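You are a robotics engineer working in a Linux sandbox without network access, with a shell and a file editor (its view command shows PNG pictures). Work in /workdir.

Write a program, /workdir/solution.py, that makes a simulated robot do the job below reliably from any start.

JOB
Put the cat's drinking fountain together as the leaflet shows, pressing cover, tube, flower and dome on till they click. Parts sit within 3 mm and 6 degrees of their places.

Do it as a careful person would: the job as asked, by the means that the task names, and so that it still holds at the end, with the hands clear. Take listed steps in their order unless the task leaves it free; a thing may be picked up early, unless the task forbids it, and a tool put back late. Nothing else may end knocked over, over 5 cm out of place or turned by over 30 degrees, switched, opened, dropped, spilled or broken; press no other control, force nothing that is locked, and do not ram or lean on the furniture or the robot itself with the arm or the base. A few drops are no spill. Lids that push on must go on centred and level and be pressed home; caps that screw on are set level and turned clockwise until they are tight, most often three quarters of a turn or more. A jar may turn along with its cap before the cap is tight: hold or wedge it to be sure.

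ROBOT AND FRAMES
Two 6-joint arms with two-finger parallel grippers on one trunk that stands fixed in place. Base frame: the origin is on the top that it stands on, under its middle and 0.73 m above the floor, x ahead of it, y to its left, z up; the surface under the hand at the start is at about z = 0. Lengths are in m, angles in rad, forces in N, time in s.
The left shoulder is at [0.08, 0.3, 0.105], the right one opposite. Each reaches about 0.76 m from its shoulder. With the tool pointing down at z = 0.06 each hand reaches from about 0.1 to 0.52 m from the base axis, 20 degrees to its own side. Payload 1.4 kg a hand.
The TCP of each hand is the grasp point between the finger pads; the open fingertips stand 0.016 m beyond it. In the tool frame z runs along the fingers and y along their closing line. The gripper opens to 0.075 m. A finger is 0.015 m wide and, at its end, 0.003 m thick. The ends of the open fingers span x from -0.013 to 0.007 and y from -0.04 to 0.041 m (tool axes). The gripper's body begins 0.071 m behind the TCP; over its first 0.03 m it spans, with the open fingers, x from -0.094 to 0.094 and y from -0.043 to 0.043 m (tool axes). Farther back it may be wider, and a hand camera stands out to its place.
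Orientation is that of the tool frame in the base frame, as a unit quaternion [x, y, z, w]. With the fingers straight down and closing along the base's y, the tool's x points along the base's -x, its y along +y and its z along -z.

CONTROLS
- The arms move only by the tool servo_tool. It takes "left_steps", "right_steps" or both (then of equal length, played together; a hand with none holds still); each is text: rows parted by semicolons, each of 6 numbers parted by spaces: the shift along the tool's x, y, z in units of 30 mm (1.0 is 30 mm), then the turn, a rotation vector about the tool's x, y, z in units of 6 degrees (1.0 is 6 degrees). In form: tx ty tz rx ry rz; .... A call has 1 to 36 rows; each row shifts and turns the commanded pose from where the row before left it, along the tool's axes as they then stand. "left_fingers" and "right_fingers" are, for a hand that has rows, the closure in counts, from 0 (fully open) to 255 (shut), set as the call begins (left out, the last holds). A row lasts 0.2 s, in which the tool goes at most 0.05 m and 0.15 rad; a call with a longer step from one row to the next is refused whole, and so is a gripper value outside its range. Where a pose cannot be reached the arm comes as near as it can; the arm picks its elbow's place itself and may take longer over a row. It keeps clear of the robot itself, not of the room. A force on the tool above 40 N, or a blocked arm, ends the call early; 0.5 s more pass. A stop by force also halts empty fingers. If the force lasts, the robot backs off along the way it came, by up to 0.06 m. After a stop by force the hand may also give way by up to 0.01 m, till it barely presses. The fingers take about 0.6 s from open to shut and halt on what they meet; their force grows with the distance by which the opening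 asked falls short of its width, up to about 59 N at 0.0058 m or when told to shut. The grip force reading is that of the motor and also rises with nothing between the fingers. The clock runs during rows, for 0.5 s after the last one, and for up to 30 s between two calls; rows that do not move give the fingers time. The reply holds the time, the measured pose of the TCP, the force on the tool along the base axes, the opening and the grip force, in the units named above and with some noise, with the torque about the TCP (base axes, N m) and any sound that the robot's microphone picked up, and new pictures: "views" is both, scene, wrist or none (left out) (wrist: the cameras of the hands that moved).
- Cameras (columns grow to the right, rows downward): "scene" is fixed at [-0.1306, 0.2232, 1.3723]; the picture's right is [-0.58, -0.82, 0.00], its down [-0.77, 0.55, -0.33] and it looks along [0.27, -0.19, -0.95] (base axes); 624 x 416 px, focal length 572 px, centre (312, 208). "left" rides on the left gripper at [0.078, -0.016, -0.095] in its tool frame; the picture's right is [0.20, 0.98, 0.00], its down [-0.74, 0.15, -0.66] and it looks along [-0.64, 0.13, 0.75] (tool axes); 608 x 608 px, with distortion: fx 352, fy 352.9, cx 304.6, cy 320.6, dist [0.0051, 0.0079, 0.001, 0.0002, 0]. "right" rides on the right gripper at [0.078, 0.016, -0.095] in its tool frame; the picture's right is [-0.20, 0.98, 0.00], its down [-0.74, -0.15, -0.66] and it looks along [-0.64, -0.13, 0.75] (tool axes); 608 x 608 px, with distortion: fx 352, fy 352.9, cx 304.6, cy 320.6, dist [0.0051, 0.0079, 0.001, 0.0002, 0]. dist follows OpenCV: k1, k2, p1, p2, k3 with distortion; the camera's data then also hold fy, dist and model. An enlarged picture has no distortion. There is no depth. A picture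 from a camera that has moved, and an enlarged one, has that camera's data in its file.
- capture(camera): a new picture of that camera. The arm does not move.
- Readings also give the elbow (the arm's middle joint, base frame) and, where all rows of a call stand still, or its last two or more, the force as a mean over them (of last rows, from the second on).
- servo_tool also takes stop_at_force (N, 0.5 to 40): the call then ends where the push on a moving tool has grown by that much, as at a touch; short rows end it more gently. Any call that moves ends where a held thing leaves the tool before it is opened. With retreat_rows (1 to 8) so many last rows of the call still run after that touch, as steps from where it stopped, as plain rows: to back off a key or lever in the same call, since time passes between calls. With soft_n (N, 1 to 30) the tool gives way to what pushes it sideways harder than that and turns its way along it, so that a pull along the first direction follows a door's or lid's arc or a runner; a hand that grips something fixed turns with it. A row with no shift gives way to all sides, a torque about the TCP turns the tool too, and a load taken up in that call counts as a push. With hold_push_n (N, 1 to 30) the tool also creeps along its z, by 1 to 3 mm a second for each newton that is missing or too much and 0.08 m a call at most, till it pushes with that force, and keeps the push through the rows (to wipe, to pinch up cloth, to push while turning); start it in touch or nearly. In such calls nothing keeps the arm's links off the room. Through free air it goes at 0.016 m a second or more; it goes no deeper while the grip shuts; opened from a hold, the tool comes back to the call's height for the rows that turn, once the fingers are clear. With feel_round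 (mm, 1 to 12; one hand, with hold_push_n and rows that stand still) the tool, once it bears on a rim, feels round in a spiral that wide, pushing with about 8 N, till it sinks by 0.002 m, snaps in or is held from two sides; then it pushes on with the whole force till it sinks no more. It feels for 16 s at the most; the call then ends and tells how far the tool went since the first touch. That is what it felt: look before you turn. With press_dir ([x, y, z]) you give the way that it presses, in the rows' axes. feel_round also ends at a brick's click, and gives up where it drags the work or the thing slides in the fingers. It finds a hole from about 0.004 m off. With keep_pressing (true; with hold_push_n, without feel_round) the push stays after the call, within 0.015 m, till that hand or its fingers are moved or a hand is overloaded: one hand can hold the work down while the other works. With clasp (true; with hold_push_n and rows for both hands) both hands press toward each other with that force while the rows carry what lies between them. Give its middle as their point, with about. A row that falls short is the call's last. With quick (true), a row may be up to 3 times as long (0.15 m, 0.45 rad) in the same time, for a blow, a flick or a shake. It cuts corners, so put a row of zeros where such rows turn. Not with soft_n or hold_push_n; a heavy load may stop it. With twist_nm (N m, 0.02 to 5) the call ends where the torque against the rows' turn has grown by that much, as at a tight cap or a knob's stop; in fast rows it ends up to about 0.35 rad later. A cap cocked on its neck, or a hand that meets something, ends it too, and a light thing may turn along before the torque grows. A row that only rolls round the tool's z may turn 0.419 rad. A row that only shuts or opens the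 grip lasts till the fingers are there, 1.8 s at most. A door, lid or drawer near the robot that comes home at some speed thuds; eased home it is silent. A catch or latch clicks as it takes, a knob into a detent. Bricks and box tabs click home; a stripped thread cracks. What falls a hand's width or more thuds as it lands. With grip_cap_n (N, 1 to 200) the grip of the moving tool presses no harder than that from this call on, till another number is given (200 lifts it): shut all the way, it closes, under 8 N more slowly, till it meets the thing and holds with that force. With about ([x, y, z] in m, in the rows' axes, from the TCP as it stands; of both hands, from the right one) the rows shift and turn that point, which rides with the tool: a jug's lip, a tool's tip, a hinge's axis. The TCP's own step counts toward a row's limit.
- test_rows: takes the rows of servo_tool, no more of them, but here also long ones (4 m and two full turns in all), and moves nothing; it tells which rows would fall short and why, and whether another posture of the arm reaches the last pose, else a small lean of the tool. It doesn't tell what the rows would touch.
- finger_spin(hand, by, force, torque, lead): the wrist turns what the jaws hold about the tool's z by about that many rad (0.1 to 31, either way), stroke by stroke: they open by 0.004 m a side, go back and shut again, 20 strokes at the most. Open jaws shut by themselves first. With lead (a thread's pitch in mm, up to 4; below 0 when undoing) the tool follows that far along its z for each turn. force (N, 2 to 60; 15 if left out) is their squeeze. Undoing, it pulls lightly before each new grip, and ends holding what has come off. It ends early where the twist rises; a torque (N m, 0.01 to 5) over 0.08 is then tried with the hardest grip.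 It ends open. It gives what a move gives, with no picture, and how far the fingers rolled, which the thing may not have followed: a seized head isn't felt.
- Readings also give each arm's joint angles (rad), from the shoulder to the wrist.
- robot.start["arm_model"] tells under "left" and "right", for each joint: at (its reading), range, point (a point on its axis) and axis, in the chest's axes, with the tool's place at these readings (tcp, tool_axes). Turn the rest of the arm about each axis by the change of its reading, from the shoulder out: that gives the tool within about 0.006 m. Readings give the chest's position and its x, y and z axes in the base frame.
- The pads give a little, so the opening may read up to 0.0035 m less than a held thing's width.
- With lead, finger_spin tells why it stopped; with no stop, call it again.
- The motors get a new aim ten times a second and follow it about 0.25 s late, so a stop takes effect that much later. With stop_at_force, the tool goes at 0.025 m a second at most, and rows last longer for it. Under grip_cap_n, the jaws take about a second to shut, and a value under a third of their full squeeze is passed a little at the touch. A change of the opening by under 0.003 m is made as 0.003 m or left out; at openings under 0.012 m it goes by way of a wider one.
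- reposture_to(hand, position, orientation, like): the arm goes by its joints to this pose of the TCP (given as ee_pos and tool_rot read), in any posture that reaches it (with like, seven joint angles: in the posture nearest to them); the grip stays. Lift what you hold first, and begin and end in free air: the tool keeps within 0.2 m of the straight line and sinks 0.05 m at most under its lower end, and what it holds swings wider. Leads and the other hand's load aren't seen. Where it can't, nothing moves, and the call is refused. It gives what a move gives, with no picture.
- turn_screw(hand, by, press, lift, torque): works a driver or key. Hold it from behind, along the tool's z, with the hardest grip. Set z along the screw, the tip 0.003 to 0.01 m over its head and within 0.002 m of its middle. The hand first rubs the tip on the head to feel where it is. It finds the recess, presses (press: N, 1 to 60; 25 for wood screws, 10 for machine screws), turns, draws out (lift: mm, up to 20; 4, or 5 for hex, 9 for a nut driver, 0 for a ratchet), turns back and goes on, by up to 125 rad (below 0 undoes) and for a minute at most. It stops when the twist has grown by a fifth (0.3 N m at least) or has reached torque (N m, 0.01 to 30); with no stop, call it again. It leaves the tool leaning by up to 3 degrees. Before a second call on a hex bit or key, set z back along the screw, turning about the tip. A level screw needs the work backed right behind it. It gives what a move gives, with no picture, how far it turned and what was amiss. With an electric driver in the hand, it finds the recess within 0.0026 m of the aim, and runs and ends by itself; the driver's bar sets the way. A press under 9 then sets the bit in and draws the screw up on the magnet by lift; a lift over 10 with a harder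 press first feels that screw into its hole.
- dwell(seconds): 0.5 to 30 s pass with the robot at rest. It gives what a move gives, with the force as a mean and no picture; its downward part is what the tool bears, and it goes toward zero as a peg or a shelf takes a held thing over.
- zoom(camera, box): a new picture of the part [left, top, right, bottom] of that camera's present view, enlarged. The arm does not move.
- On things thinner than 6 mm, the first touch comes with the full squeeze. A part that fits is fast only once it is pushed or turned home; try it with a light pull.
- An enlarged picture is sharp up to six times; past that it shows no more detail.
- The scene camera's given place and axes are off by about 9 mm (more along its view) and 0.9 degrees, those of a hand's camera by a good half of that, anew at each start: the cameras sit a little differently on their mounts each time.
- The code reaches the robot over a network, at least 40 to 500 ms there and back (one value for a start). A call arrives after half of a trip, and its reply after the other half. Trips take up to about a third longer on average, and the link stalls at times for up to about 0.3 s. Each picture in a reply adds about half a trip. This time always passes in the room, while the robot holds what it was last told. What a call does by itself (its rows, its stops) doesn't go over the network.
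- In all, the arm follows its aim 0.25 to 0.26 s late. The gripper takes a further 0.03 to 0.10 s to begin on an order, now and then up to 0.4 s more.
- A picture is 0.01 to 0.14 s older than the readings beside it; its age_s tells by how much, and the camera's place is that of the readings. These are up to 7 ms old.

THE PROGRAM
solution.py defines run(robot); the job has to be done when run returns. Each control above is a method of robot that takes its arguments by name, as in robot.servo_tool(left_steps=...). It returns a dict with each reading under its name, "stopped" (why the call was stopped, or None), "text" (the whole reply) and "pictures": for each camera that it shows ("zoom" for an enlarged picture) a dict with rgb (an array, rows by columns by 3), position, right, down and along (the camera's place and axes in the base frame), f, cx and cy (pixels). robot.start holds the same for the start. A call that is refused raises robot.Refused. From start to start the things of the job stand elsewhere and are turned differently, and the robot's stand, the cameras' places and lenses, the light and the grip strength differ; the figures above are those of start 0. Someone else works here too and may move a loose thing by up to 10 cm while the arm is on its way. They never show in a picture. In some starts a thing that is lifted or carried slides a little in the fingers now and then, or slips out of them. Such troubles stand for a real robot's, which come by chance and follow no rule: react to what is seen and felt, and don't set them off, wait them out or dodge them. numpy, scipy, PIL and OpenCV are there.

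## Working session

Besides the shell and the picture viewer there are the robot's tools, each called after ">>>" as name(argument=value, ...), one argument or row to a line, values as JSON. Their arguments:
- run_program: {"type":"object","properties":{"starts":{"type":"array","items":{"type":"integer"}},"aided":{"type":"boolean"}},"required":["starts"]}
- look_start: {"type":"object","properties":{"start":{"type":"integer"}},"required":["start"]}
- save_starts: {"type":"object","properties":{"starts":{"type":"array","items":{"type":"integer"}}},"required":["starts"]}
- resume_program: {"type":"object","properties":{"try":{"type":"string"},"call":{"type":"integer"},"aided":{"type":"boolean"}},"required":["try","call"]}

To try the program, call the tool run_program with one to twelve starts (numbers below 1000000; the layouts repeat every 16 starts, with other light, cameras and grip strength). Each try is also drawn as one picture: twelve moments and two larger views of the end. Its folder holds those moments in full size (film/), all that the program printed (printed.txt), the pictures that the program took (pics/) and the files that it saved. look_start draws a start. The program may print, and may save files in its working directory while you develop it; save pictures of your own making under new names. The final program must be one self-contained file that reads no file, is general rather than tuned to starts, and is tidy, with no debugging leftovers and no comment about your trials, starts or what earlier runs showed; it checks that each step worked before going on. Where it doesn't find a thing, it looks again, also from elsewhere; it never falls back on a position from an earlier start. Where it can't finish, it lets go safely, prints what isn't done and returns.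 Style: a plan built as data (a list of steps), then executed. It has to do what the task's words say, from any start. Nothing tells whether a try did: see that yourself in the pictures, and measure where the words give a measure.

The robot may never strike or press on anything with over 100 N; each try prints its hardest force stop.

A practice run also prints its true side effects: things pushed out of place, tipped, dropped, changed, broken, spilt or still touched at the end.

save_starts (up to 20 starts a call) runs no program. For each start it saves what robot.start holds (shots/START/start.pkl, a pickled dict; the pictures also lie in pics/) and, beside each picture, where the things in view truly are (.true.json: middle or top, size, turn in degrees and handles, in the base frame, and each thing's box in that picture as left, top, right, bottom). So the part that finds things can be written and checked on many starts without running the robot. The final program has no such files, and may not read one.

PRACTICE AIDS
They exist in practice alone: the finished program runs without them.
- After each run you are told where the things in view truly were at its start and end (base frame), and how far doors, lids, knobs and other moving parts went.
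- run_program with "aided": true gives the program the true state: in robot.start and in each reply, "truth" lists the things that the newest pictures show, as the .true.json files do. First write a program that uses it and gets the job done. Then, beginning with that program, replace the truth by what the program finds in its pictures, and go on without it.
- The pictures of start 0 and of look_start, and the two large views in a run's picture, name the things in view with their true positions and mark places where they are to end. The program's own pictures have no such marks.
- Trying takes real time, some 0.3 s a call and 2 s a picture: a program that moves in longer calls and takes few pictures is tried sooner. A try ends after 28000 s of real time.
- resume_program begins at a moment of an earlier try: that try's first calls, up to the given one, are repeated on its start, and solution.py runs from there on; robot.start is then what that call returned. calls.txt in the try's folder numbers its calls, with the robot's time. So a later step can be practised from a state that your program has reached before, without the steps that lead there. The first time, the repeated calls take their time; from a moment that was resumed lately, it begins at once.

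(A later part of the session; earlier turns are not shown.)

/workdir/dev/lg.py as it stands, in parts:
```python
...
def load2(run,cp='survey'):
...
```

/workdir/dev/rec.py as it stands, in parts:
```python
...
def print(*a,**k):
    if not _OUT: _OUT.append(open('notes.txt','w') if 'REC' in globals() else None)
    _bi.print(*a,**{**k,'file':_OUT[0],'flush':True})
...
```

```bash
cd /workdir && cat src/55_scout.py src/60_handle.py
```

```text
# ---------------------------------------------------------------- looking round

# Tool poses as (heading toward the other arm, radius, height, outward pitch, roll).
LOOKOUTS = [(-4, .36, .135, 4, 0), (40, .42, .18, 20, 0), (48, .31, .165, 6, 0), (60, .27, .16, 0, 80),
            (-10, .31, .18, 10, 110), (-20, .19, .16, 0, -45), (10, .23, .16, 0, -80),
            (40, .19, .16, 0, -80), (90, .23, .18, 10, -80), (60, .27, .18, 10, -80),
            (20, .42, .18, 20, -110)]
PARKED = (-5, .26, .16, 0, 0)


class Scout:
    """Moves the two arms through free air and looks at things."""

    def __init__(self, robot):
        self.room = Room()
        self.arms = left, right = Arm(robot, "left"), Arm(robot, "right")
        left.other, right.other = right, left

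    def travel(self, arm, goal, onward=(), make_way=True):
        """Takes the arm to a posture, round whatever is in the way, provided that it could go on
        from there to the onward tool poses. The other arm may make way."""
        try:
            route = Space(self.room, arm).route(goal)
            legs = list(zip(route, route[1:]))
            arm.test([*(posture for leg in legs for posture in sweep(*leg, 0.05)),
                      *(arm.true.solve(tool, goal)[0][0] for tool in onward)])
        except NoWay:
            if not make_way or arm.other.held or self.parked(arm.other):
                raise
            self.park(arm.other)
            return self.travel(arm, goal, onward, make_way=False)
        arm.follow([posture for leg in legs for posture in (*sweep(*leg, 0.028), leg[1], leg[1])][:-1])

    def parked(self, arm):
        return np.abs(arm.posture - arm.posture_at(*PARKED)).max() < 0.1

    def park(self, arm):
        if not self.parked(arm):
            self.travel(arm, arm.posture_at(*PARKED), make_way=False)

    def tour(self):
        """Pictures of the whole table, from the hands that are free."""
        views = []
        for arm in self.arms:
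            for lookout in (*LOOKOUTS, PARKED) * (not arm.held):
                with suppress(NoWay):
                    self.travel(arm, arm.posture_at(*lookout))
                    views.append(arm.look())
        return views

    def recalibrate(self, views, sightings):
        calibrate(self.arms, [sighting for sighting in sightings if len(sighting[2]) > 1])
        for view in views:
            view.arm.place_view(view)

    def survey(self):
        """Finds all things, and from their pictures the errors of the arms."""
        for arm in self.arms:
            arm.measure_mount()
        self.understand(self.tour())

    def understand(self, views):
        room, basin, best = self.room, self.room.basin, None
        top = TopView(views, BOARD_TOP + basin.shape.height)
        for _, (guess,) in top.candidates("basin", top.covered(room.cloud(), True), 3):
            basin.pose = shifted(guess, Z * BOARD_TOP)
            sighting = room.sightings(basin, views, doubt_of([14 * MM, 14 * MM, 8 * MM], 2.5 * DEG))
            best = sighting if best is None or len(sighting[2]) > len(best[2]) else best
            if len(best[2]) > 5:
                break
        self.recalibrate(views, [best])
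        room.find(basin, TopView(views, BOARD_TOP + basin.shape.height), views)
        room.find(room.board, TopView(views, BOARD_TOP), views)
        top = TopView(views, 0.025)
        for thing in room.things.values():
            if thing.shape.radius > 0.05 and thing is not basin:
                room.find(thing, top, views)
        level = [thing for thing in (room.board, *room.standing())
                 if thing.pose is not None and angle(thing.pose[:3, 2], Z) < 2 * DEG]
        self.recalibrate(views, [room.sightings(thing, views, doubt_of(4 * MM, 0.8 * DEG, spin_doubt(thing.shape) / 8))
                                 for thing in level])
        for thing in room.board, *room.standing():
            thing.pose = room.examine(thing, thing.pose, views, 3 * MM, 0.5 * DEG).pose
        for thing, height in (room.board, 0), (basin, BOARD_TOP):
            thing.pose = frame([*thing.pose[:2, 3], height], swing(thing.pose[:3, 2], Z) @ thing.pose[:3, :3])
        top = TopView(views, 0.025)
        for thing in room.things.values():
            if thing.pose is None:
                room.find(thing, top, views)

    def vantage(self, arm, targets, elevation=55, apart=(), distance=0.19):
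        """Takes the arm's camera where it has a good view of the targets (shape, pose): from
        about that elevation, and across the lines of sight from the eyes in apart."""
        middle = np.mean([carry(pose, Z * shape.height / 2) for shape, pose in targets], 0)
        cameras = arm.true.pose(arm.lookouts) @ arm.mount
        outward = cameras[:, :3, 3] - middle
        lines = unit(outward)
        merits = -(((np.linalg.norm(outward, axis=1) - distance) / 0.08) ** 2
                   + (np.arccos(-np.sum(lines * cameras[:, :3, 2], 1)) / (24 * DEG)) ** 4
                   + ((np.arcsin(lines[:, 2]) / DEG - elevation) / 16) ** 2
                   + sum(2.5 * (lines @ unit(eye - middle)) ** 2 for eye in apart)
                   + 1.5 * np.linalg.norm((arm.lookouts - arm.posture) * JOINT_SWEEP, axis=1))
        space, solids, options = Space(self.room, arm), self.room.solids() + list(targets), []
        solids = [(shape, pose) for shape, pose in solids if np.linalg.norm(pose[:3, 3] - middle) < 0.15]
        for k in np.argsort(-merits)[:400]:
            if space.for_posture(arm.lookouts[k]) > 0.02:
                camera = arm.camera(arm.true.pose(arm.lookouts[k]))
                options.append((merits[k] + 6 * min(camera.share_seen(*target, solids) for target in targets), k))
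            if len(options) == 40:
                break
        for _, k in sorted(options, reverse=True)[:4]:
            try:
                return self.travel(arm, arm.lookouts[k])
            except NoWay:
                continue
        raise NoWay(f"the {arm.name} camera finds no place to look from")

    def nearest_arm(self, place):
        free = [arm for arm in self.arms if not arm.held]
        return min(free, key=lambda arm: np.linalg.norm(arm.told.points[0] - place))

    def inspect(self, thing):
        """Measures a loose thing from close by, from two sides; tells whether it was there."""
        room, shape, arm, views = self.room, thing.shape, self.nearest_arm(thing.middle), []
        for _ in range(2):
            self.vantage(arm, [(shape, thing.pose)], 50, [view.eye for view in views], 0.17 + shape.radius)
            views.append(arm.look(surround(shape, thing.pose, 12 * MM)))
        fit = room.examine(thing, thing.pose, views, 3 * MM, min(6 * DEG, 2 * MM / shape.radius))
        if fit is None or fit.support < 0.5:
            NOTE("doubtful", thing, fit, [])
            guesses = [shifted(pose, thing.middle * [1, 1, 0]) for pose in footprints(thing.kind)[1]]
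            fit = room.best_way(thing, guesses, views)
        NOTE("inspect", thing, fit, views[-1:])
        if fit is None or fit.support < 0.42:
            thing.pose = None
            return False
        thing.pose = fit.pose
        return True

    def look_about(self, place):
        """Pictures of the surroundings of a place, from three sides."""
        arm, views = self.nearest_arm(place), []
        for _ in range(3):
            with suppress(NoWay):
                self.vantage(arm, [(SHAPES["plate"], frame(place * [1, 1, 0]))], 70,
                             [view.eye for view in views[::2]], 0.3)
                views += [arm.look(), arm.look(surround(SHAPES["plate"], frame(place * [1, 1, 0]), 0.035))]
        return views

    def seek(self, thing):
        """Makes sure of where a loose thing is, looking farther and farther afield if need be."""
        if thing.pose is not None:
            thing.last_seen = thing.middle
            if self.inspect(thing):
                return
        for near in [True] * (thing.last_seen is not None) + [False]:
            views = self.look_about(thing.last_seen) if near else self.tour()
            for fit in self.room.suspects(thing, TopView(views, 0.02), views)[:3]:
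                thing.pose = fit.pose
                NOTE("suspect", thing, fit, [])
                if self.inspect(thing):
                    return
        raise Mishap(f"the {thing.kind} is nowhere to be seen")


def surround(shape, pose, margin):
    """Points that mark out a thing with some room round it."""
    return (carry(pose, shape.corners)[:, None] + margin * np.vstack([np.eye(3), -np.eye(3)])).reshape(-1, 3)


def NOTE(*a):
    pass


# ---------------------------------------------------------------- picking up and handing over

PAD = np.array([1, 0, 12]) * MM         # the point between the fingertips that takes hold
BACK = frame(-0.04 * Z)                 # from a grasp to where the hand waits before it
PITCH_CHANGES = (0, 3, -3, 6, -6, 10, -10, 15, -15, 22, -22, *range(30, 340, 15))


@dataclass(frozen=True)
class Hold:
    """A way to take a thing: across a width (mm) at a height on its axis (mm), best with the tool
    tipped by the pitch (degrees) from straight down that axis."""
    width: float
    height: float
    pitch: float
    squeeze: float = 25
    spins: tuple = tuple(range(0, 360, 15))
    offset: float = 0

    def opening(self, spare):
        return min((self.width + spare) * MM, FULL_GAP)

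    @property
    def closing(self):
        """The gap to ask for and the limit of the squeeze; a soft thing is only just dented."""
        return (0, self.squeeze) if self.squeeze else (self.opening(-2), 200)


@lru_cache(None)
def grips(kind, hold):
    """The poses in the tool's axes in which a thing can be so held, and the drawback of each."""
    shape, found, drawbacks = SHAPES[kind], [], []
    place, blocks = np.array([hold.offset, 0, hold.height]) * MM, hand_blocks(round(hold.width + 1))
    for change in PITCH_CHANGES:
        tipped = turn((180 - hold.pitch - change) * DEG * Y)
        for shallow in 0, 2:
            poses = [frame(PAD + shallow * MM * Z) @ inverse(frame(place, turn(spin * DEG * Z) @ tipped)) @ flip
                     for flip in shape.flips for spin in hold.spins]
            if least_distance(blocks, carry(poses[0], shape.skin), 0) > -0.5 * MM:
                found += poses
                drawbacks += [min(abs(change), 360 - change, 20) / 25 + 0.3 * shallow] * len(poses)
    return np.array(found), np.array(drawbacks)


def right_way_up(shape, grip):
    """The same grip, with the end of a two-ended thing that is nearer the hand as its top."""
    return min((grip @ flip for flip in shape.flips), key=lambda option: option[2, 2])


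def footing(arm):
    """The pose, in the tool's axes, of the spot on which the load would be stood. If the load
    is held very steeply it is let go a little tipped, so that the hand stays off the board."""
    axis, origin = arm.grip[:3, 2], arm.grip[:3, 3]
    righting = turn(unit(np.cross(axis, -Z)) * max(angle(axis, -Z) - 33 * DEG, 0))
    depth = np.min((carry(arm.grip, arm.held.shape.corners) - origin) @ righting @ axis)
    return frame(origin + depth * righting @ axis, righting @ arm.grip[:3, :3])


@dataclass
class Grasp:
    arm: Arm
    hold: Hold
    grip: np.ndarray
    opening: float
    posture: np.ndarray         # in which the arm waits before the thing
    merit: float


def ease(linkage, postures):
    """How far postures are from the joints' limits, from 0 (at one) to 1 (well away)."""
    room = np.minimum(postures - linkage.limits[:, 0], linkage.limits[:, 1] - postures)
    return np.clip(room / 0.25, 0, 1).min(-1)


def within_reach(arm, tools, *shifts):
    """For tool poses and each shift of them: the postures, and the least ease (0 if out of reach)."""
    if not len(tools):
        return np.zeros((0, 6)), np.zeros(0)
    postures, reached = arm.true.solve(tools)
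    least = ease(arm.true, postures) * reached
    for shift in shifts:
        kept = np.flatnonzero(least)
        moved = tools[kept].copy()
        moved[:, :3, 3] += (np.zeros((len(tools), 3)) + shift)[kept]
        if len(kept):
            others, reached = arm.true.solve(moved, postures[kept])
            least[kept] = np.minimum(least[kept], ease(arm.true, others) * reached)
    return postures, least


class Handler(Scout):
    """Takes things into the fingers, passes them on and stands them down."""

    def grasps(self, thing, pose, hold):
        """The ways in which either arm can take a thing at that pose, the best first."""
        options, drawbacks = grips(thing.kind, hold)
        tools = pose @ np.linalg.inv(options)
        kept = tools[:, 2, 2] < -0.55
        tools, options, drawbacks, found = tools[kept], options[kept], drawbacks[kept], []
        for arm in self.arms:
            ahead = tools[:, :3, 3] - (tools @ BACK)[:, :3, 3]
            hovers, eases = within_reach(arm, tools @ BACK, ahead, ahead + 0.025 * Z)
            merits = eases - drawbacks - 0.3 * (1 + tools[:, 2, 2]) - arm.bad_luck(hovers)
            space = Space(self.room, arm, [thing], alone=True)
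            for k in [k for k in np.argsort(-merits) if eases[k]][:250]:
                for spare in 16, 8:
                    clear = space.for_hand(tools[k], hold.opening(spare))
                    if clear > 0.7 * MM:
                        merit = merits[k] + min(clear / (6 * MM), 1) + spare / 32
                        found.append(Grasp(arm, hold, options[k], hold.opening(spare), hovers[k], merit))
                    if clear > 5 * MM or clear < -8 * MM:
                        break
        return sorted(found, key=lambda grasp: -grasp.merit)

    def take(self, thing, grasp):
        """Closes the fingers on a thing, after a last look at it from close by."""
        arm, shape, giver = grasp.arm, thing.shape, grasp.arm.other
        handed = giver.held is thing
        pose = giver.tool @ giver.grip if handed else thing.pose
        arm.failures.append(grasp.posture)
        arm.set_fingers(grasp.opening)
        tool = pose @ inverse(grasp.grip)
        self.travel(arm, grasp.posture, [tool @ frame(0.002 * Z), shifted(tool, 0.025 * Z * (not handed))])
        arm.settle(tool @ BACK, 3 * MM)
        view = arm.look(surround(shape, pose, 8 * MM))
        view.blockers = [body for body in view.blockers if body[0] is not shape]
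        doubt = doubt_of(2.2 * MM, min(3 * DEG, 1 * MM / shape.radius), spin_doubt(shape) / 4,
                         pose[:3, :3], Z * shape.height / 2)
        fit = locate([view], shape, pose, doubt, self.room.solids(thing))
        NOTE("take", thing, fit, [view], between(pose, fit.pose))
        if fit.support < 0.4:
            raise Mishap(f"the {thing.kind} is no longer where it was")
        tool = fit.pose @ inverse(grasp.grip)
        arm.settle(tool @ frame(-0.016 * Z))
        arm.reach(tool)
        NOTE("reached", between(arm.tool, tool))
        if np.linalg.norm(between(arm.tool, tool)[:3]) < 3 * MM:
            arm.set_fingers(*grasp.hold.closing)
        NOTE("gap", arm.gap)
        if abs(arm.gap / MM - grasp.hold.width + 0.5) > 2.6:
            arm.set_fingers(grasp.opening)
            arm.glide(tool @ BACK)
            raise Mishap(f"the fingers did not close on the {thing.kind}")
        arm.failures.pop()
        arm.held, arm.hold, arm.grip = thing, grasp.hold, right_way_up(shape, grasp.grip)
        thing.pose = None
        if handed:
            giver.held = None
            giver.set_fingers(giver.hold.opening(14))
            giver.glide(giver.tool @ BACK)
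        else:
            arm.glide(shifted(arm.tool, 0.025 * Z))
        self.measure_grip(arm)

    def measure_grip(self, arm):
        """Looks at what the hand holds, to see how it sits in the fingers."""
        thing, tool = arm.held, arm.tool
        view = arm.look(surround(thing.shape, tool @ arm.grip, 8 * MM))
        lever = tool[:3, :3] @ (PAD - arm.grip[:3, 3])
        for slack in 1, 2.5, 4:
            doubt = doubt_along(tool[:3, :3], np.array([2 * slack, 0.5, 2 * slack]) * MM,
                                np.array([1.5, 5 * slack, 1.5]) * DEG, lever)
            fit = locate([view], thing.shape, tool @ arm.grip, doubt)
            NOTE("grip", thing, fit, [view], between(arm.grip, inverse(tool) @ fit.pose))
            if fit.support > 0.48:
                arm.grip = inverse(tool) @ fit.pose
                return
        if not arm.hold.squeeze and fit.support < 0.3:
            raise arm.slipped()

    def meetings(self, giver, hold, suits):
        """Postures in which the giver can offer its load, each with the other hand's grasp."""
        taker, thing, random = giver.other, giver.held, np.random.default_rng(0)
        blocks, skin = hand_blocks(round(hold.opening(12) / MM)), hand_skin(round(giver.gap / MM))
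        options, drawbacks = grips(thing.kind, hold)
        clear = np.array([least_distance(blocks, carry(grip @ inverse(giver.grip), skin), 5 * MM)
                          if suits(taker, grip) else 0 for grip in options])
        options, drawbacks = options[clear > 1.5 * MM], (drawbacks - clear / (5 * MM))[clear > 1.5 * MM]
        if not len(options):
            return
        postures = random.uniform(*(giver.told.limits.T + [[0.15], [-0.15]]), (300000, 6))
        poses = giver.true.pose(postures) @ giver.grip
        kept = np.flatnonzero(np.all(np.abs(poses[:, :3, 3] - [0.27, 0, 0.21]) < [0.08, 0.1, 0.06], 1))
        offers, picks = random.choice(kept, 12000), random.integers(len(options), size=12000)
        tools = poses[offers] @ np.linalg.inv(options)[picks]
        kept = tools[:, :3, 2] @ unit(np.array([0.5, -taker.side, -0.8])) > 0.5
        postures, picks, tools = postures[offers[kept]], picks[kept], tools[kept]
        hovers, eases = within_reach(taker, tools @ BACK, (tools - tools @ BACK)[:, :3, 3])
        merits = (eases + ease(giver.true, postures) - drawbacks[picks] - taker.bad_luck(hovers)
                  - 0.5 * (tools[:, 2, 2] + giver.true.pose(postures)[:, 2, 2]))
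        spaces = [Space(self.room, arm, alone=True) for arm in (giver, taker)]
        for k in [k for k in np.argsort(-merits) if eases[k]][:150]:
            apart = np.linalg.norm(giver.bones(postures[k])[:, None] - taker.bones(hovers[k]), axis=2).min()
            clear = min(spaces[0].for_posture(postures[k]), spaces[1].for_posture(hovers[k]))
            if apart > 2 * ARM_RADIUS + 0.05 and clear > 0.02:
                yield postures[k], Grasp(taker, hold, options[picks[k]], hold.opening(12), hovers[k], merits[k])

    def hand_over(self, giver, hold, suits):
        """Passes the load to the other hand, in a grip that suits; tells whether there was a way."""
        for posture, grasp in islice(self.meetings(giver, hold, suits), 0, 40, 4):
            NOTE("meeting", posture.round(2).tolist(), grasp.posture.round(2).tolist(), grasp.merit)
            with suppress(NoWay):
                self.park(grasp.arm)
                self.travel(giver, posture)
                self.measure_grip(giver)
                self.take(giver.held, grasp)
                return True
        return False

    def free_spots(self, arm):
        """Poses in which the arm can stand its load upright on the board, the handiest first."""
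        shape, space = arm.held.shape, Space(self.room, arm, alone=True)
        places = np.mgrid[0.18:0.48:0.02, -0.34:0.35:0.02, BOARD_TOP:1].reshape(3, -1).T
        places = places[np.argsort(np.linalg.norm(places - [0.3, 0.17 * arm.side, 0], axis=1))]
        places = places[space.tree.query(places + Z * 0.01)[0] > min(shape.radius, 0.04) + 0.015]
        for place in places[:120]:
            poses = np.array([frame(place, turn(spin * DEG * Z)) for spin in range(0, 360, 20)])
            tools = poses @ inverse(footing(arm))
            postures, eases = within_reach(arm, frame(0.03 * Z) @ tools, -0.03 * Z)
            for k in np.argsort(0.2 * np.abs(postures[:, 5]) - eases)[:9]:
                corners = carry(poses[k], shape.corners)
                if (eases[k] > 0.3 and np.all(self.room.floor(corners) > 0)
                        and space.tree.query(corners)[0].min() > 0.015
                        and space.for_hand(tools[k], arm.hold.opening(10)) > 0.7 * MM
                        and space.for_posture(postures[k]) > 0.012):
                    yield poses[k], postures[k]
                    if shape.fold in (0, 6):
                        break

    def stand_down(self, arm, pose, posture):
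        """Stands the load on a free spot."""
        self.travel(arm, posture, [pose @ inverse(footing(arm))])
        self.measure_grip(arm)
        tool = pose @ inverse(footing(arm))
        arm.settle(shifted(tool, 0.015 * Z), 2 * MM)
        arm.reach(shifted(tool, -0.5 * MM * Z))
        self.release(arm, pose)

    def release(self, arm, pose):
        """Lets go of the load, which stands at that pose, and lifts the hand clear."""
        arm.let_go().pose = pose
        arm.set_fingers(arm.hold.opening(8))
        arm.reach(shifted(arm.tool, 0.022 * Z), 6 * MM)
        arm.aim = arm.reading
```

```bash
cd /workdir && cat src/70_build.py dev/rec.py dev/x4.py build.sh
```

```text
# ---------------------------------------------------------------- putting parts in place

@dataclass(frozen=True)
class Step:
    """One step of the leaflet. Heights are in mm."""
    part: str
    seat: str               # the thing that the part is lined up with
    height: float           # of the part above its seat, when it is home
    hovers: tuple           # the heights above home at which it is lined up
    mouth: float            # the height above home at which it first meets a close fit
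    hold: Hold              # how the part is held to put it in place
    spares: tuple = ()      # how it is picked up if it does not stand upright
    click: bool = False     # whether it has to be pressed home
    drop: float = 0         # how far above home it is let go
    guide: str = ""         # what it is lined up with instead, if it hides the seat altogether
    wide: bool = False      # whether it hides both from the camera of the hand that holds it


class Builder(Handler):
    """Lines parts up over their seats, and sets or presses them down."""

    def homes(self, step):
        """The poses in which a step's part is in its place."""
        seat = self.room[step.seat]
        place = carry(seat.pose, Z * step.height * MM)
        if step.part.endswith("filter"):
            sides = [frame(place, seat.pose[:3, :3] @ turn(spin * Z)) @ frame(FILTER_OFFSET * MM * X)
                     for spin in (0, np.pi)]
            taken = [thing.pose for thing in self.room.standing() if thing.kind == "filter" and thing.fitted]
            return [side for side in sides if all(side[:3, 0] @ other[:3, 0] < 0 for other in taken)]
        spins = (80, 90, 100, 260, 270, 280) if step.part == "dish" else range(0, 360, 10)
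        return [frame(place, turn(spin * DEG * Z)) for spin in spins]

    def placing(self, arm, step, grip, space):
        """The best home pose for a part so held (None if out of reach), and the hand's room there."""
        homes = self.homes(step)
        tools = np.array([shifted(home, Z * step.drop * MM) @ inverse(grip) for home in homes])
        postures, eases = within_reach(arm, tools, Z * (step.hovers[0] - step.drop + 4) * MM)
        merits = eases - 0.3 * np.abs(postures[:, 5])
        options = [(-np.inf, None, -np.inf, 0)]
        for k in [k for k in np.argsort(-merits)[:8] if eases[k]]:
            clear = space.for_hand(tools[k], step.hold.opening(6))
            options.append((merits[k] + min(clear / (3 * MM), 1), homes[k], clear, eases[k]))
        return max(options, key=lambda option: option[0])[1:]

    def judge(self, step):
        """A test of whether a part in some grip of some arm can be put in place."""
        part, verdicts = self.room[step.part], {}
        spaces = {arm: Space(self.room, arm, [part], alone=True) for arm in self.arms}

        def suits(arm, grip, planned=True):
            grip = right_way_up(part.shape, grip)
            key = arm, tuple((grip if part.shape.fold in (1, 2) else grip[:, 2:]).round(3).flat)
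            if key not in verdicts and angle(grip[:3, 2], -Z) < 35 * DEG:
                verdicts[key] = self.placing(arm, step, grip, spaces[arm])[1:]
            clear, at_ease = verdicts.get(key, (-1, 0))
            return clear > 0.5 * MM and at_ease > 0.35 if planned else clear > -2 * MM
        return suits

    def final_grasp(self, step, pose, suits):
        """The best grasp, if there is one, in which a part at that pose can go straight to its place."""
        grasps = self.grasps(self.room[step.part], pose, step.hold)
        return next((grasp for grasp in grasps if suits(grasp.arm, grasp.grip)), None)

    def first_grasp(self, step, suits):
        """The best grasp of a part where it lies, even if the grip has to be changed afterwards."""
        part = self.room[step.part]
        final = self.final_grasp(step, part.pose, suits)
        if final and final.merit > 1:
            return final
        options = [(final.merit + 0.7, final)] if final else []
        for hold in step.hold, *step.spares:
            handicap = 0.6 if step.spares and hold is step.hold else 0
            options += [(grasp.merit - handicap, grasp) for grasp in self.grasps(part, part.pose, hold)[:1]]
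        if not options:
            raise Mishap(f"the {step.part} cannot be reached")
        return max(options, key=lambda option: option[0])[1]

    def pick_up(self, step, suits):
        """Picks a part up with the best grasp that the arms have a way to."""
        for _ in range(25):
            with suppress(NoWay):
                return self.take(self.room[step.part], self.first_grasp(step, suits))
        raise Mishap(f"there is no way to the {step.part}")

    def change_grip(self, arm, step, suits):
        """Stands the load down where it can be taken better, or passes it to the other hand."""
        def upright_in(_, grip):
            return angle(grip[:3, 2], -Z) < 35 * DEG

        if angle(arm.grip[:3, 2], -Z) < 55 * DEG:
            for pose, posture in islice(self.free_spots(arm), 60):
                final = self.final_grasp(step, pose, suits)
                if final and final.merit > 1.3:
                    with suppress(NoWay):
                        return self.stand_down(arm, pose, posture)
        wishes = [(step.hold, suits), (step.hold, upright_in)]
        wishes += [(hold, lambda *_: True) for hold in (*step.spares, step.hold)]
        if not any(self.hand_over(arm, *wish) for wish in wishes):
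            raise Mishap(f"there is no way to get a better grip on the {step.part}")

    def fetch(self, step):
        """Gets a step's part into a hand, in a grip that lets it be put in place; gives the arm."""
        part, suits = self.room[step.part], self.judge(step)
        for _ in range(6):
            arm = next((arm for arm in self.arms if arm.held is part), None)
            if arm is None:
                self.seek(part)
                self.pick_up(step, suits)
            elif arm.hold is step.hold and suits(arm, arm.grip, planned=False):
                return arm
            else:
                self.change_grip(arm, step, suits)
        raise Mishap(f"the {step.part} cannot be taken in a grip that suits")

    def glance(self, arm, step, thing, pose):
        """Where a picture shows a thing near a pose, counted from where it shows the step's guide."""
        guide, seat = self.room[step.guide or step.seat], self.room[step.seat]
        points = np.vstack([surround(thing.shape, pose, 5 * MM), surround(guide.shape, guide.pose, 5 * MM)])
        if seat is self.room.basin:
            points = points[np.linalg.norm(points - pose[:3, 3], axis=1) < 0.045]
        view, others = arm.look(points), self.room.solids(guide, thing)
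        view.blockers = [body for body in view.blockers if body[0] is not thing.shape]
        doubt = doubt_of(2.5 * MM, 0.5 * DEG, spin_doubt(guide.shape) / 8, guide.pose[:3, :3],
                         Z * guide.shape.height)
        base = locate([view], guide.shape, guide.pose, doubt, others + [(thing.shape, pose)])
        doubt = doubt_of((1 if arm.held is thing else 2.5) * MM, 1.5 * DEG, spin_doubt(thing.shape) / 4,
                         pose[:3, :3])
        fit = locate([view], thing.shape, pose, doubt, others + [(guide.shape, base.pose)])
        mouth = carry(seat.pose, Z * (step.height + step.mouth) * MM)
        seen = carry(base.pose @ inverse(guide.pose), mouth)
        counted = frame(mouth, turn(between(base.pose, guide.pose)[5] * Z)) @ shifted(fit.pose, -seen)
        SHOT("compare", view, [(thing.shape, fit.pose), (guide.shape, base.pose)], others, round(fit.support, 2), fit.count, round(base.support, 2), base.count, mouth - seen, between(pose, counted))
        if min(fit.support, base.support) < 0.4 or min(fit.count, base.count) < 25:
            return None
        effect = np.c_[np.eye(3), np.cross(np.eye(3), mouth - guide.pose[:3, 3]).T]
        line = (pose[:3, 3] - view.eye) * 0.008
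        doubt = fit.doubt + doubt_of(0.15 * MM, 0.4 * DEG, 0.4 * DEG)
        doubt[:3, :3] += effect @ base.doubt @ effect.T + np.outer(line, line)
        return Fit(counted, fit.support, fit.count, doubt)

    def glances(self, step, thing):
        """Fits of a standing thing to the step's guide: first from where the cameras are, then
        from new sides."""
        eyes, targets = [], [(thing.shape, thing.pose)]
        arms = sorted(self.arms, key=lambda arm: np.linalg.norm(arm.tool[:3, 3] - thing.middle))
        for arm, move in (arms[0], False), (arms[1], False), (arms[0], True), (arms[0], True):
            if move:
                self.vantage(arm, targets, 50, eyes, 0.17 + thing.shape.radius)
            camera = arm.camera(arm.tool)
            if camera.share_seen(*targets[0], []) > 0.3 and np.linalg.norm(camera.eye - thing.middle) < 0.32:
                eyes.append(camera.eye)
                yield from filter(None, [self.glance(arm, step, thing, thing.pose)])

    def refer(self, step):
        """Measures how a seat stands to the step's guide, before the part comes to hide it."""
        seat = self.room[step.seat]
        fits = list(islice(self.glances(step, seat), 2))
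        pose, _ = fuse(seat.pose, doubt_of([2 * MM, 2 * MM, 0.7 * MM], 0.7 * DEG), fits)
        NOTE("refer", len(fits), between(seat.pose, pose))
        seat.pose = pose

    def install(self, arm, step):
        """Takes the held part to its place, sets or presses it down and lets go."""
        home = self.placing(arm, step, arm.grip, Space(self.room, arm, alone=True))[0]
        fitting = Fitting(self, arm, step, home)
        fitting.arrive()
        try:
            fitting.enter()
            fitting.put_down()
        except Mishap:
            if not (step.click and arm.clicked):
                fitting.withdraw()
                raise
        self.room[step.part].fitted = step.click
        self.release(arm, fitting.home)
        self.check(step)

    def check(self, step):
        """Makes sure that a part that has been let go sits in its place."""
        part, fits = self.room[step.part], []
        pose = part.pose
        for fit in self.glances(step, part):
            fits.append(fit)
            pose, _ = fuse(part.pose, doubt_of(5 * MM, 5 * DEG, 5 * DEG), fits)
            miss = between(part.pose, pose)
            NOTE("check", miss)
            if np.linalg.norm(miss[:3]) < 2.4 * MM and np.linalg.norm(miss[3:5]) < 3.5 * DEG:
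                part.pose, part.fitted = nudged(part.pose, miss * np.eye(6)[5]), True
                return
        if not part.fitted:
            part.pose = pose
            raise Mishap(f"the {step.part} does not sit in its place")

    def build(self, step):
        """Does one step, trying again after a mishap; tells whether it was done."""
        part = self.room[step.part]
        for arm in self.arms:
            arm.failures = []
        for _ in range(6):
            try:
                if step.guide and not any(arm.held for arm in self.arms):
                    self.refer(step)
                self.install(self.fetch(step), step)
            except Mishap as mishap:
                print(f"{step.part}: {mishap}")
            if part.fitted:
                break
        return part.fitted

    def finish(self):
        """Stands down whatever is still held, and takes both hands clear."""
        for arm in self.arms:
            for spot in islice(self.free_spots(arm), 8) if arm.held else ():
                with suppress(Mishap):
                    self.stand_down(arm, *spot)
                if not arm.held:
                    break
        for arm in self.arms * 2:
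            with suppress(Mishap):
                self.park(arm)


class Fitting:
    """Brings a held part exactly over its home, and down into it. Heights count from home, in mm."""

    def __init__(self, builder, arm, step, home):
        self.builder, self.arm, self.step, self.home = builder, arm, step, home
        self.part, self.guide = arm.held, builder.room[step.guide or step.seat]
        self.grip = arm.grip        # takes up the arm's own error as well, as the seat shows it
        self.doubt = doubt_of(3 * MM, 0.7 * DEG, 1 * DEG)
        arm.clicked = False

    @property
    def pose(self):
        return self.arm.tool @ self.grip

    @property
    def height(self):
        return (self.pose - self.home)[2, 3] / MM

    def tool_at(self, height):
        return shifted(self.home, Z * height * MM) @ inverse(self.grip)

    def arrive(self):
        """Takes the part above its place, and the other hand's camera to where it sees both."""
        arm, step = self.arm, self.step
        over = arm.true.solve(self.tool_at(step.hovers[0] + 3))[0][0]
        self.builder.travel(arm, over, [self.tool_at(step.drop)])
        self.builder.measure_grip(arm)
        self.grip = arm.grip
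        arm.settle(self.tool_at(step.hovers[0]), 2 * MM)
        targets = [(self.part.shape, self.pose), (self.guide.shape, self.guide.pose)]
        eyes, seen = [] if step.wide else [arm.camera(arm.tool).eye], []
        for _ in range(1 + step.wide):
            self.builder.vantage(arm.other, targets, 20 if step.wide else 45, eyes, 0.22)
            eyes.append(arm.other.camera(arm.other.tool).eye)
            seen.append(self.measure())
        if not any(seen):
            raise Mishap(f"the {step.part} and its seat cannot be seen")

    def measure(self):
        """Looks how the part stands to its seat; tells whether that could be seen."""
        arm, step = self.arm, self.step
        viewers = [arm.other] if step.wide else [arm.other, arm]
        fits = [fit for viewer in viewers if (fit := self.builder.glance(viewer, step, self.part, arm.tool @ arm.grip))]
        pose, doubt = fuse(self.pose, self.doubt, fits)
        NOTE("measure", between(self.pose, pose), "to home", between(self.home, pose))
        self.grip, self.doubt = inverse(arm.tool) @ pose, doubt + doubt_of(0.5 * MM, 0.2 * DEG, 0.2 * DEG)
        if self.part.shape.fold != 1:
            self.home = frame(self.home[:3, 3], swing(pose[:3, 2], Z) @ pose[:3, :3])
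        return bool(fits)

    def hover(self, height, mouth):
        """Holds the part at a height from which the shoulder alone would swing it to the mouth."""
        arm = self.arm

        def goal():
            posture = arm.true.solve(self.tool_at(mouth), arm.posture)[0][0]
            lever = arm.levers(self.home[:3, 3]) @ SHOULDER
            return arm.true.pose(posture - SHOULDER * (height - mouth) * MM / lever)

        for _ in range(4):
            arm.settle(goal(), 0.7 * MM, self.grip)
            self.measure()
            miss = between(self.pose, goal() @ self.grip)
            NOTE("miss", miss)
            if np.linalg.norm(miss[:2]) < 0.75 * MM and np.linalg.norm(miss[3:]) < 1.2 * DEG:
                return

    def enter(self):
        """Lowers the part into the mouth of its seat. Only the shoulder moves for that, as the
        other joints would slip sideways; if the part lands on the rim it is lined up anew."""
        arm, step = self.arm, self.step
        for _ in range(6):
            self.hover(step.hovers[-1], step.mouth)
            lever = arm.levers(self.home[:3, 3]) @ SHOULDER
            swing_down = (self.height - step.mouth + 3) * MM / lever + 0.022 * np.sign(lever)
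            arm.urge(arm.command + SHOULDER * swing_down)
            NOTE("entered", between(self.home, self.pose), arm.force.tolist())
            self.measure()
            if arm.clicked or self.height < max(step.mouth - 2.2, 2):
                return
        raise Mishap(f"the {step.part} does not go onto its seat")

    def put_down(self):
        """Takes the part the rest of the way down, and presses ever harder if it has to click."""
        arm, step, point = self.arm, self.step, self.home[:3, 3]
        if self.height > step.drop + 3:
            arm.glide(self.tool_at(step.drop))
        if step.click:
            self.builder.park(arm.other)
            arm.set_fingers(0, FIRM)
            for force in PUSHES:
                if not arm.clicked:
                    arm.bear(self.tool_at(0), point, force)
                    NOTE("push", force, arm.clicked, between(self.home, self.pose), arm.force.tolist())
            if not arm.clicked:
                raise Mishap(f"the {step.part} does not click")
        if not step.drop:
            arm.bear(self.tool_at(0), point, 4)
        NOTE("set", between(self.home, self.pose), arm.force.tolist())

    def withdraw(self):
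        """Lifts the hand straight off the fountain."""
        self.arm.unload()
        self.arm.glide(shifted(self.arm.tool, Z * max(self.step.hovers[0] - self.height, 0) * MM))


def SHOT(*a):
    pass


FIRM = 50                           # N of squeeze on a part that is pressed home
PUSHES = range(8, 39, 5)            # N
FILTER_TAB = Hold(4, 13, 15, 25, (90, 270), 8)

PLAN = [
    Step("pump", "basin", 8.5, (12,), 6, Hold(42, 15, 9)),
    Step("impeller", "pump", 11.4, (23,), 14.6, Hold(17.5, 20.5, 12, 15, tuple(range(0, 360, 60))),
         (Hold(10.3, 5.5, 180, 15),), drop=6),
    Step("cover", "pump", 26, (14,), 3, Hold(33, 8, 12), (Hold(10, 20, 0),), click=True),
    Step("foam ring", "cover", -20.4, (51, 27), 20.4, Hold(58, 10, 11, 0)),
    Step("tube", "cover", 14, (15,), 10, Hold(16, 40, 14), (Hold(16, 16, 90), Hold(16, 16, 270)), click=True),
    Step("dish", "tube", 1.5, (62,), 56.5, Hold(38, 18, 18), wide=True),
    Step("first filter", "dish", 3.5, (27,), 10.5, FILTER_TAB),
    Step("second filter", "dish", 3.5, (27,), 10.5, FILTER_TAB),
    Step("plate", "tube", 20.8, (43,), 30.2, Hold(34, 17.5, 18), guide="basin", wide=True),
    Step("flower", "tube", 50, (14,), 8, Hold(24, 18.5, 18), (Hold(24, 3.5, 180),), click=True, guide="plate"),
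    Step("dome", "flower", 18, (14,), 8, Hold(32, 7, 18), click=True),
]


def run(robot):
    builder, todo = Builder(robot), list(PLAN)
    try:
        builder.survey()
        while todo and builder.build(todo[0]):
            todo.pop(0)
    except Mishap as mishap:
        print(mishap)
    builder.finish()
    print("Not done: " + ", ".join(step.part for step in todo) if todo else "The fountain is put together.")


import pickle as _pickle, time as _time, os as _os
np.set_printoptions(precision=1,suppress=True,linewidth=170)
_U=np.array([MM,MM,MM,DEG,DEG,DEG])
_NAMES={'fountain basin':'basin','cordless pump':'pump','impeller':'impeller','impeller cover':'cover','foam ring':'foam ring','riser tube':'tube','filter dish':'dish','carbon filter':'filter','drinking plate':'plate','flower spout':'flower','flower dome':'dome'}
import resource as _res, traceback as _tb
cv2.setNumThreads(1)
class Rec:
    def __init__(s,robot):
        s.robot=robot; s.start=robot.start; s.Refused=robot.Refused; s.file=open('log.pks','wb'); s.last=robot.start; s.truth={}; s.n=0; s.t=0; globals()['REC']=s; s.t0=_time.time(); s.put('start',{},robot.start)
    def put(s,name,kw,r):
        r=dict(r)
        if r.get('pictures'): r['pictures']={k:{**p,'rgb':cv2.imencode('.jpg',np.asarray(p['rgb'],np.uint8),[cv2.IMWRITE_JPEG_QUALITY,93,cv2.IMWRITE_JPEG_SAMPLING_FACTOR,cv2.IMWRITE_JPEG_SAMPLING_FACTOR_444])[1]} for k,p in r['pictures'].items()}
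        _pickle.dump((s.n,name,kw,r),s.file); s.file.flush()
    def __getattr__(s,name):
        if name.startswith('__'): raise AttributeError(name)
        def call(**kw):
            r=getattr(s.robot,name)(**kw); s.n+=1; s.put(name,kw,r); s.t=r.get('time',s.t); s.last=r if 'left_ee_pos' in r else getattr(s,'last',0)
            for t in r.get('truth') or []: s.truth[t['name'],t['centre'][1]>0 if t['name']=='carbon filter' else 0]=t
            if r.get('stopped') or r.get('heard'): NOTE('  !!',r.get('stopped'),r.get('heard'))
            return r
        return call
    def save(s): pass
import builtins as _bi
_OUT=[]
def print(*a,**k):
    if not _OUT: _OUT.append(open('notes.txt','w') if 'REC' in globals() else None)
    _bi.print(*a,**{**k,'file':_OUT[0],'flush':True})
def _draw(v,items,others=()):
    a=np.clip(v.rgb*(150/max(40,np.percentile(v.rgb,85))),0,255).astype(np.uint8)
    for k,(sh,T) in enumerate(items):
        pts,tan=v.visible_edges(sh,T,[it for j,it in enumerate(items) if j!=k]+list(others))
        if not len(pts): continue
        o,d,_,_=edge_terms(v,pts,tan,T)
        for u,dd in zip(v.project(carry(T,pts)),d): cv2.circle(a,tuple((u*16).astype(int)),20,(0,255,0) if dd<1.2 else (255,0,0),-1,cv2.LINE_AA,4)
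    return a
_N=[0]
def _shot(tag,v,items,others=()):
    _N[0]+=1; cv2.imwrite('d%03d_%s.jpg'%(_N[0],tag.replace(' ','_')),_draw(v,items,others)[...,::-1]); return _N[0]
def _true(thing,pose):
    ts=[t for t in REC.truth.values() if _NAMES.get(t['name'])==thing.kind]
    if not ts: return ''
    m=carry(pose,Z*thing.shape.height/2); t=min(ts,key=lambda t:np.linalg.norm(m-t['centre']))
    return 'err%s tilt %.1f/%d'%((m-t['centre'])/MM,angle(pose[:3,2],Z)/DEG,t['tilt'])
def NOTE(tag,*a):
    out=[]
    if len(a)>2 and isinstance(a[0],Thing):
        thing,fit,views=a[:3]; a=a[3:]; out+=[thing.kind]
        if fit: out+=['sup %.2f n%d'%(fit.support,fit.count),_true(thing,fit.pose),'pic',*[_shot(tag+'_'+thing.kind,v,[(thing.shape,fit.pose)]) for v in views]]
    for x in a:
        if isinstance(x,np.ndarray) and x.shape==(6,): x=x/_U
        elif isinstance(x,np.ndarray) and x.shape==(3,): x=x/MM
        elif isinstance(x,float): x=round(x,4)
        out.append(x)
    print('#%d t%.0f'%(REC.n,REC.t),tag,*out,flush=True)
def checkpoint(w,name):
    st=dict(n=REC.n,truth=REC.truth,things={k:(t.pose,t.fitted) for k,t in w.room.things.items()},board=w.room.board.pose,start=REC.start,
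        arms=[dict(true=vars(a.true),held=[k for k,t in w.room.things.items() if t is a.held],hold=a.hold and vars(a.hold),**{k:getattr(a,k) for k in ('mount_error','finger_mount','grip','aim','reading','posture','gap')}) for a in w.arms])
    _pickle.dump(st,open('cp_%s.pkl'%name.replace(' ','_'),'wb'))
    print('CHECKPOINT',name,'call',REC.n)
def restore(cls,robot,path):
    st=_pickle.load(open(path,'rb')); robot.start=st['start']; robot.n=st['n']; robot.truth=st['truth']; w=cls(robot); w.room.board.pose=st['board']
    for k,(p,f) in st['things'].items(): w.room[k].pose=p; w.room[k].fitted=f
    for a,d in zip(w.arms,st['arms']):
        d=dict(d); a.true=Linkage.__new__(Linkage); vars(a.true).update(d.pop('true')); h=d.pop('held'); a.held=w.room[h[0]] if h else None; h=d.pop('hold'); a.hold=next((x for st_ in PLAN for x in (st_.hold,*st_.spares) if vars(x)==h),None); vars(a).update(d)
    return w
def SHOT(tag,v,items,others,s1,n1,s2,n2,*a): NOTE(tag,v.arm.name[0],'pic',_shot(tag,v,items,others),'%.2f/%d %.2f/%d'%(s1,n1,s2,n2),*a)
def state(a,tag=''): r=REC.last; NOTE('  state',tag,'aim-read',between(a.reading,a.aim),'F',np.array(r.get(a.name+'_mean force',r[a.name+'_contact_force'])).tolist(),'gap',a.gap,r['stopped'],[l for l in r['text'].split('\n') if not l.startswith(('left_','right_','chest','time')) and 'joints allow' not in l and l.strip()])
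def tr(kind): print('   truth',[(t['centre'],t['tilt']) for t in REC.truth.values() if _NAMES.get(t['name'])==kind])
def resume(robot,path,n=None):
    now=robot.start; robot=Rec(robot); w=restore(Builder,robot,'/workdir/runs/'+path+'.pkl')
    if n:
        robot.n=n
        for a in w.arms: a.read(now); a.aim=a.reading
    return robot,w
def tryit(f,*a):
    for k in range(3):
        try: return f(*a)
        except Mishap as e: NOTE('MISHAP',str(e))
    raise Exception('gave up')
def snap(a,pts,tag='snap'): v=a.look(pts); print('pic',_shot(tag,v,[])); return v

def usage(): return 'real %.0f cpu %.0f rss %.0f'%(_time.time()-REC.t0,_time.process_time(),_res.getrusage(0).ru_maxrss/1e3)
def go(w,first,last=99):
    for step in PLAN[first:last]:
        ok=w.build(step); NOTE('STEP',step.part,ok,usage()); tr(w.room[step.part].kind); checkpoint(w,step.part)
        if not ok: break
    w.finish(); _bi.print('ENDED',step.part,ok,usage())
def full(robot,last=99):
    robot=Rec(robot); w=Builder(robot)
    try:
        w.survey(); NOTE('STEP survey',usage())
        for t in w.room.things.values(): print('  ',t.kind,'missing' if t.pose is None else _true(t,t.pose))
        checkpoint(w,'survey'); go(w,0,last)
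    except Exception: print(_tb.format_exc()); raise
def run(robot): full(robot)
#!/bin/bash
# build.sh [extra files...] : concatenates src into dev/lib.py and solution.py
cd /workdir; cat src/*.py > dev/lib.py; cat src/*.py "$@" > solution.py
```

```bash
cd /workdir && grep -h -E "push|STEP|entered|!!" runs/034_start1/printed.txt | tail -32 | cut -c1-170; echo; for s in 96 101; do echo == $s; grep -E "STEP|push.*True|!!" runs/035_start$s/notes.txt | cut -c1-130 | head -24; done; grep -i tube all.txt | head -20
```

```text
#496 t885 entered [ 0.1  0.5 51.8  0.6  0.6 -0.1] [-5.6, 3.8, -4.1]
STEP dish True real 205
#567 t1003 entered [-1.4 -0.7  6.   0.9  0.7 -0. ] [-1.3, -1.7, 0.3]
STEP first filter True real 443
#640 t1134 entered [-0.2  0.7  6.3  0.6  0.4  0.4] [-0.9, 0.3, 1.0]
STEP second filter True real 409
#684 t1208 entered [-0.9  1.  23.7 -0.5  0.6  0.1] [-5.6, -3.1, -3.1]
STEP plate True real 172
#764 t1347 entered [-0.   0.1  7.2  0.3  0.3 -0. ] [-3.9, 4.6, -0.8]
#771 t1358 push 8 False [-1.3  1.3 -0.   0.2 -0.1  0. ] [0.2, 0.3, 8.5]
#772 t1359 push 13 False [-1.6  1.3 -1.3  0.2  0.1  0. ] [-3.2, 3.3, 8.8]
#773 t1360 push 18 False [-2.1  1.6 -2.5  0.5  0.4 -0.1] [-2.7, 3.8, 14.6]
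#774 t1362 push 23 True [-2.6  2.2 -4.4  0.7  0.6 -0.1] [-1.6, 1.5, 20.1]
STEP flower False real 589

== 96
#70 t99 STEP survey real 318 cpu 62 rss 355
#117 t225 STEP pump True real 561 cpu 76 rss 355
#156 t304 STEP impeller True real 701 cpu 92 rss 355
#228 t446   !! None snap
#228 t446 push 18 True [-1.6 -1.  -3.2 -0.1  0.2 -0.3] [-1.9, 2.2, 13.3]
#232 t452 STEP cover True real 1056 cpu 114 rss 355
#458 t887 STEP foam ring True real 1881 cpu 208 rss 355
#525 t1021   !! None snap
#525 t1021 push 23 True [-3.1 -1.  -3.8  0.1  0.3 -0.3] [1.6, -1.9, 20.7]
#529 t1028 STEP tube True real 2256 cpu 224 rss 355
#586 t1148 STEP dish True real 2513 cpu 237 rss 355
#671 t1296 STEP first filter True real 2912 cpu 248 rss 355
#766 t1475 STEP second filter True real 3387 cpu 258 rss 355
#880 t1681 STEP plate True real 3941 cpu 277 rss 355
#960 t1860   !! stopped in row 4 (left hand): the arm was blocked; the commanded pose is now the measured one None
#1029 t1976   !! stopped in row 4 (left hand): the arm was blocked; the commanded pose is now the measured one None
#1251 t2371   !! stopped in row 4 (left hand): the arm was blocked; the commanded pose is now the measured one None
#1369 t2582   !! stopped in row 3 (left hand): the arm was blocked; the commanded pose is now the measured one None
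#1413 t2656   !! stopped in row 4 (left hand): the arm was blocked; the commanded pose is now the measured one None
#1415 t2659 STEP flower False real 7337 cpu 363 rss 355
#1422 t2668   !! stopped in row 5 (left hand): the force on the tool passed its limit at 40 N (the readings are from after the sto
== 101
#70 t94 STEP survey real 304 cpu 57 rss 364
#116 t214 STEP pump True real 552 cpu 68 rss 364
#173 t308 STEP impeller True real 752 cpu 89 rss 364
#218 t397   !! None snap
#218 t397 push 28 True [-1.9  3.  -3.8  0.9  0.5  0. ] [-0.7, -0.5, 26.2]
#222 t403 STEP cover True real 1014 cpu 103 rss 364
#273 t500 STEP foam ring True real 1252 cpu 125 rss 364
#334 t621   !! None snap
#334 t621 push 18 True [-1.  -0.1 -2.6 -0.1  0.3  0.1] [-2.4, -1.5, 14.1]
#338 t626 STEP tube True real 1537 cpu 139 rss 364
#381 t726 STEP dish True real 1804 cpu 166 rss 364
#455 t837 STEP first filter True real 2139 cpu 177 rss 364
#532 t960 STEP second filter True real 2463 cpu 187 rss 364
#695 t1268 STEP plate True real 3266 cpu 223 rss 364
#752 t1366   !! stopped in row 4 (left hand): the arm was blocked; the commanded pose is now the measured one None
#789 t1426   !! stopped in row 4 (left hand): the arm was blocked; the commanded pose is now the measured one None
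#823 t1484   !! stopped in row 4 (left hand): the arm was blocked; the commanded pose is now the measured one None
#852 t1529   !! stopped in row 4 (left hand): the arm was blocked; the commanded pose is now the measured one None
#888 t1587   !! stopped in row 4 (left hand): the arm was blocked; the commanded pose is now the measured one None
#919 t1640   !! stopped in row 4 (left hand): the arm was blocked; the commanded pose is now the measured one None
#920 t1641 STEP flower False real 4971 cpu 250 rss 364
   riser tube [0.23, -0.238, 0.017] [0.016, 0.016, 0.058] 67.0 90 [0.009, 0.025]
   riser tube [0.129, 0.225, 0.008] [0.016, 0.016, 0.058] -100.0 90 [0.0, 0.016]
   riser tube [0.142, -0.179, 0.008] [0.016, 0.016, 0.058] -162.0 90 [0.0, 0.016]
   riser tube [0.304, -0.349, 0.017] [0.016, 0.016, 0.058] 25.0 90 [0.009, 0.025]
   riser tube [0.271, 0.11, 0.017] [0.016, 0.016, 0.058] -1.0 90 [0.009, 0.025]
   riser tube [0.285, 0.164, 0.017] [0.016, 0.016, 0.058] -29.0 90 [0.009, 0.025]
   riser tube [0.304, 0.111, 0.017] [0.016, 0.016, 0.058] 7.0 90 [0.009, 0.025]
   riser tube [0.251, -0.078, 0.017] [0.016, 0.016, 0.058] -65.0 90 [0.007, 0.026]
   riser tube [0.15, 0.219, 0.008] [0.016, 0.016, 0.058] -178.0 90 [0.0, 0.016]
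   riser tube [0.122, -0.133, 0.008] [0.016, 0.016, 0.058] -98.0 90 [0.0, 0.016]
   riser tube [0.136, -0.109, 0.008] [0.016, 0.016, 0.058] -31.0 90 [0.0, 0.016]
   riser tube [0.151, -0.102, 0.014] [0.016, 0.016, 0.058] -60.0 78 [-0.001, 0.029]
   riser tube [0.21, -0.223, 0.017] [0.016, 0.016, 0.058] -60.0 90 [0.009, 0.025]
   riser tube [0.262, -0.193, 0.017] [0.016, 0.016, 0.058] -9.0 90 [0.009, 0.025]
   riser tube [0.193, -0.052, 0.017] [0.016, 0.016, 0.058] -67.0 90 [0.009, 0.025]
   riser tube [0.127, -0.119, 0.008] [0.016, 0.016, 0.058] 126.0 90 [0.0, 0.016]
```

```bash
cd /workdir && cat dev/lg.py dev/syn.py; cd dev; python - <<'E'
from lg import *
import collections
seen=collections.Counter()
for run in ('035_start98','035_start99'):
    try: L=load2(run)
    except Exception as e: print(e); continue
    L=list(L.values()) if isinstance(L,dict) else L
    for e in L:
        name,r=e[-3],e[-1]
        if name=='test_rows':
            k='every row' in r['text']; seen[k]+=1
            if seen[k]<(2 if k else 5): print(run,r['text'][:600]); print({x:r[x] for x in r if x!='text'})
print(seen)
E
```

```text
from geo import *
import glob,sys,os
np.set_printoptions(precision=2,suppress=True,linewidth=170)
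U=np.array([MM,MM,MM,DEG,DEG,DEG])
exec(open('/workdir/dev/rec.py').read())
class Dummy: pass
def load(run,cp=None):
    """worker, and list of (call, view maker, truth) for all pictures of a run"""
    d=glob.glob(f'/workdir/runs/{run}')[0]; log=pickle.load(open(d+'/log.pkl','rb'))
    cp=glob.glob(f'/workdir/runs/{cp}')[0] if cp else d+'/cp_survey.pkl'
    w=restore(Builder,Dummy(),cp); n0=pickle.load(open(cp,'rb'))['n'] if not cp.startswith(d) else 0
    for a in w.arms: a.held=None
    out={}; tr=dict(pickle.load(open(cp,'rb'))['truth']); last=None
    for i,(name,kw,r) in enumerate(log):
        for t in r.get('truth') or []: tr[t['name'],t['centre'][1]>0 if t['name']=='carbon filter' else 0]=t
        if 'left_ee_pos' in r and name!='start': last=r
        if name in('zoom','capture') and last is not None:
            def mk(r=r,kw=kw,last=last):
                for a in w.arms: a.read(last)
                a=w.arms[kw['camera']=='right']; return a.view_of(list(r['pictures'].values())[0])
            out[i+n0]=(mk,dict(tr))
    return w,out
def tru(tr,kind): return [t for t in tr.values() if NAMES.get(t['name'])==kind][0]

def records(d):
    with open(d+'/log.pks','rb') as f:
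        while True:
            try: yield pickle.load(f)
            except Exception: return
def unpack(p): return {**p,'rgb':cv2.imdecode(p['rgb'],1)}
def load2(run,cp='survey'):
    d=glob.glob(f'/workdir/runs/{run}')[0]; w=restore(Builder,Dummy(),(glob.glob(f'/workdir/runs/{cp}.pkl') or [d+f'/cp_{cp}.pkl'])[0])
    out={}; tr={}; last=None; R={}
    for n,name,kw,r in records(d):
        for t in r.get('truth') or []: tr[t['name'],t['centre'][1]>0 if t['name']=='carbon filter' else 0]=t
        if 'left_ee_pos' in r: last=r
        R[n]=(name,kw,r)
        if name in('zoom','capture'):
            def mk(r=r,kw=kw,last=last):
                for a in w.arms: a.read(last)
                a=w.arms[kw['camera']=='right']; return a.view_of(unpack(list(r['pictures'].values())[0]))
            out[n]=(mk,dict(tr))
    return w,out,R
from lg import *
import json
def synth(s):
    rb=Dummy(); rb.start=pickle.load(open(f'/workdir/shots/{s}/start.pkl','rb')); w=Builder(rb); room=w.room
    ts={}
    for f in glob.glob(f'/workdir/shots/{s}/pics/*.true.json'):
        for t in json.load(open(f))['things']: ts[t['name'],t['centre'][1]>0 if t['name']=='carbon filter' else 0]=t
    b=ts['drying board',0]; room.board.pose=frame([*b['centre'][:2],0],turn(Z*(b['yaw']+90)*DEG))
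    for (n,side),t in ts.items():
        k=NAMES.get(n)
        if not k: continue
        th=room[('first filter' if side else 'second filter') if k=='filter' else k]; c=np.array(t['centre']); R=turn(Z*t['yaw']*DEG)
        if t['tilt']>=45: R=R@turn(Y*t['tilt']*DEG)
        elif t['tilt']>1:
            P=frame(c-Z*th.shape.height/2,R); o=room.resting(th.shape,P)[-1]; d=unit(o[:3,2]*[1,1,0]) if angle(o[:3,2],Z)>.01 else -X
            R=turn(np.cross(Z,d)*t['tilt']*DEG)@R
        th.pose=frame(c-R[:,2]*th.shape.height/2,R)
    return wTraceback (most recent call last):
  File "<stdin>", line 9, in <module>
TypeError: 'Builder' object is not subscriptable
```

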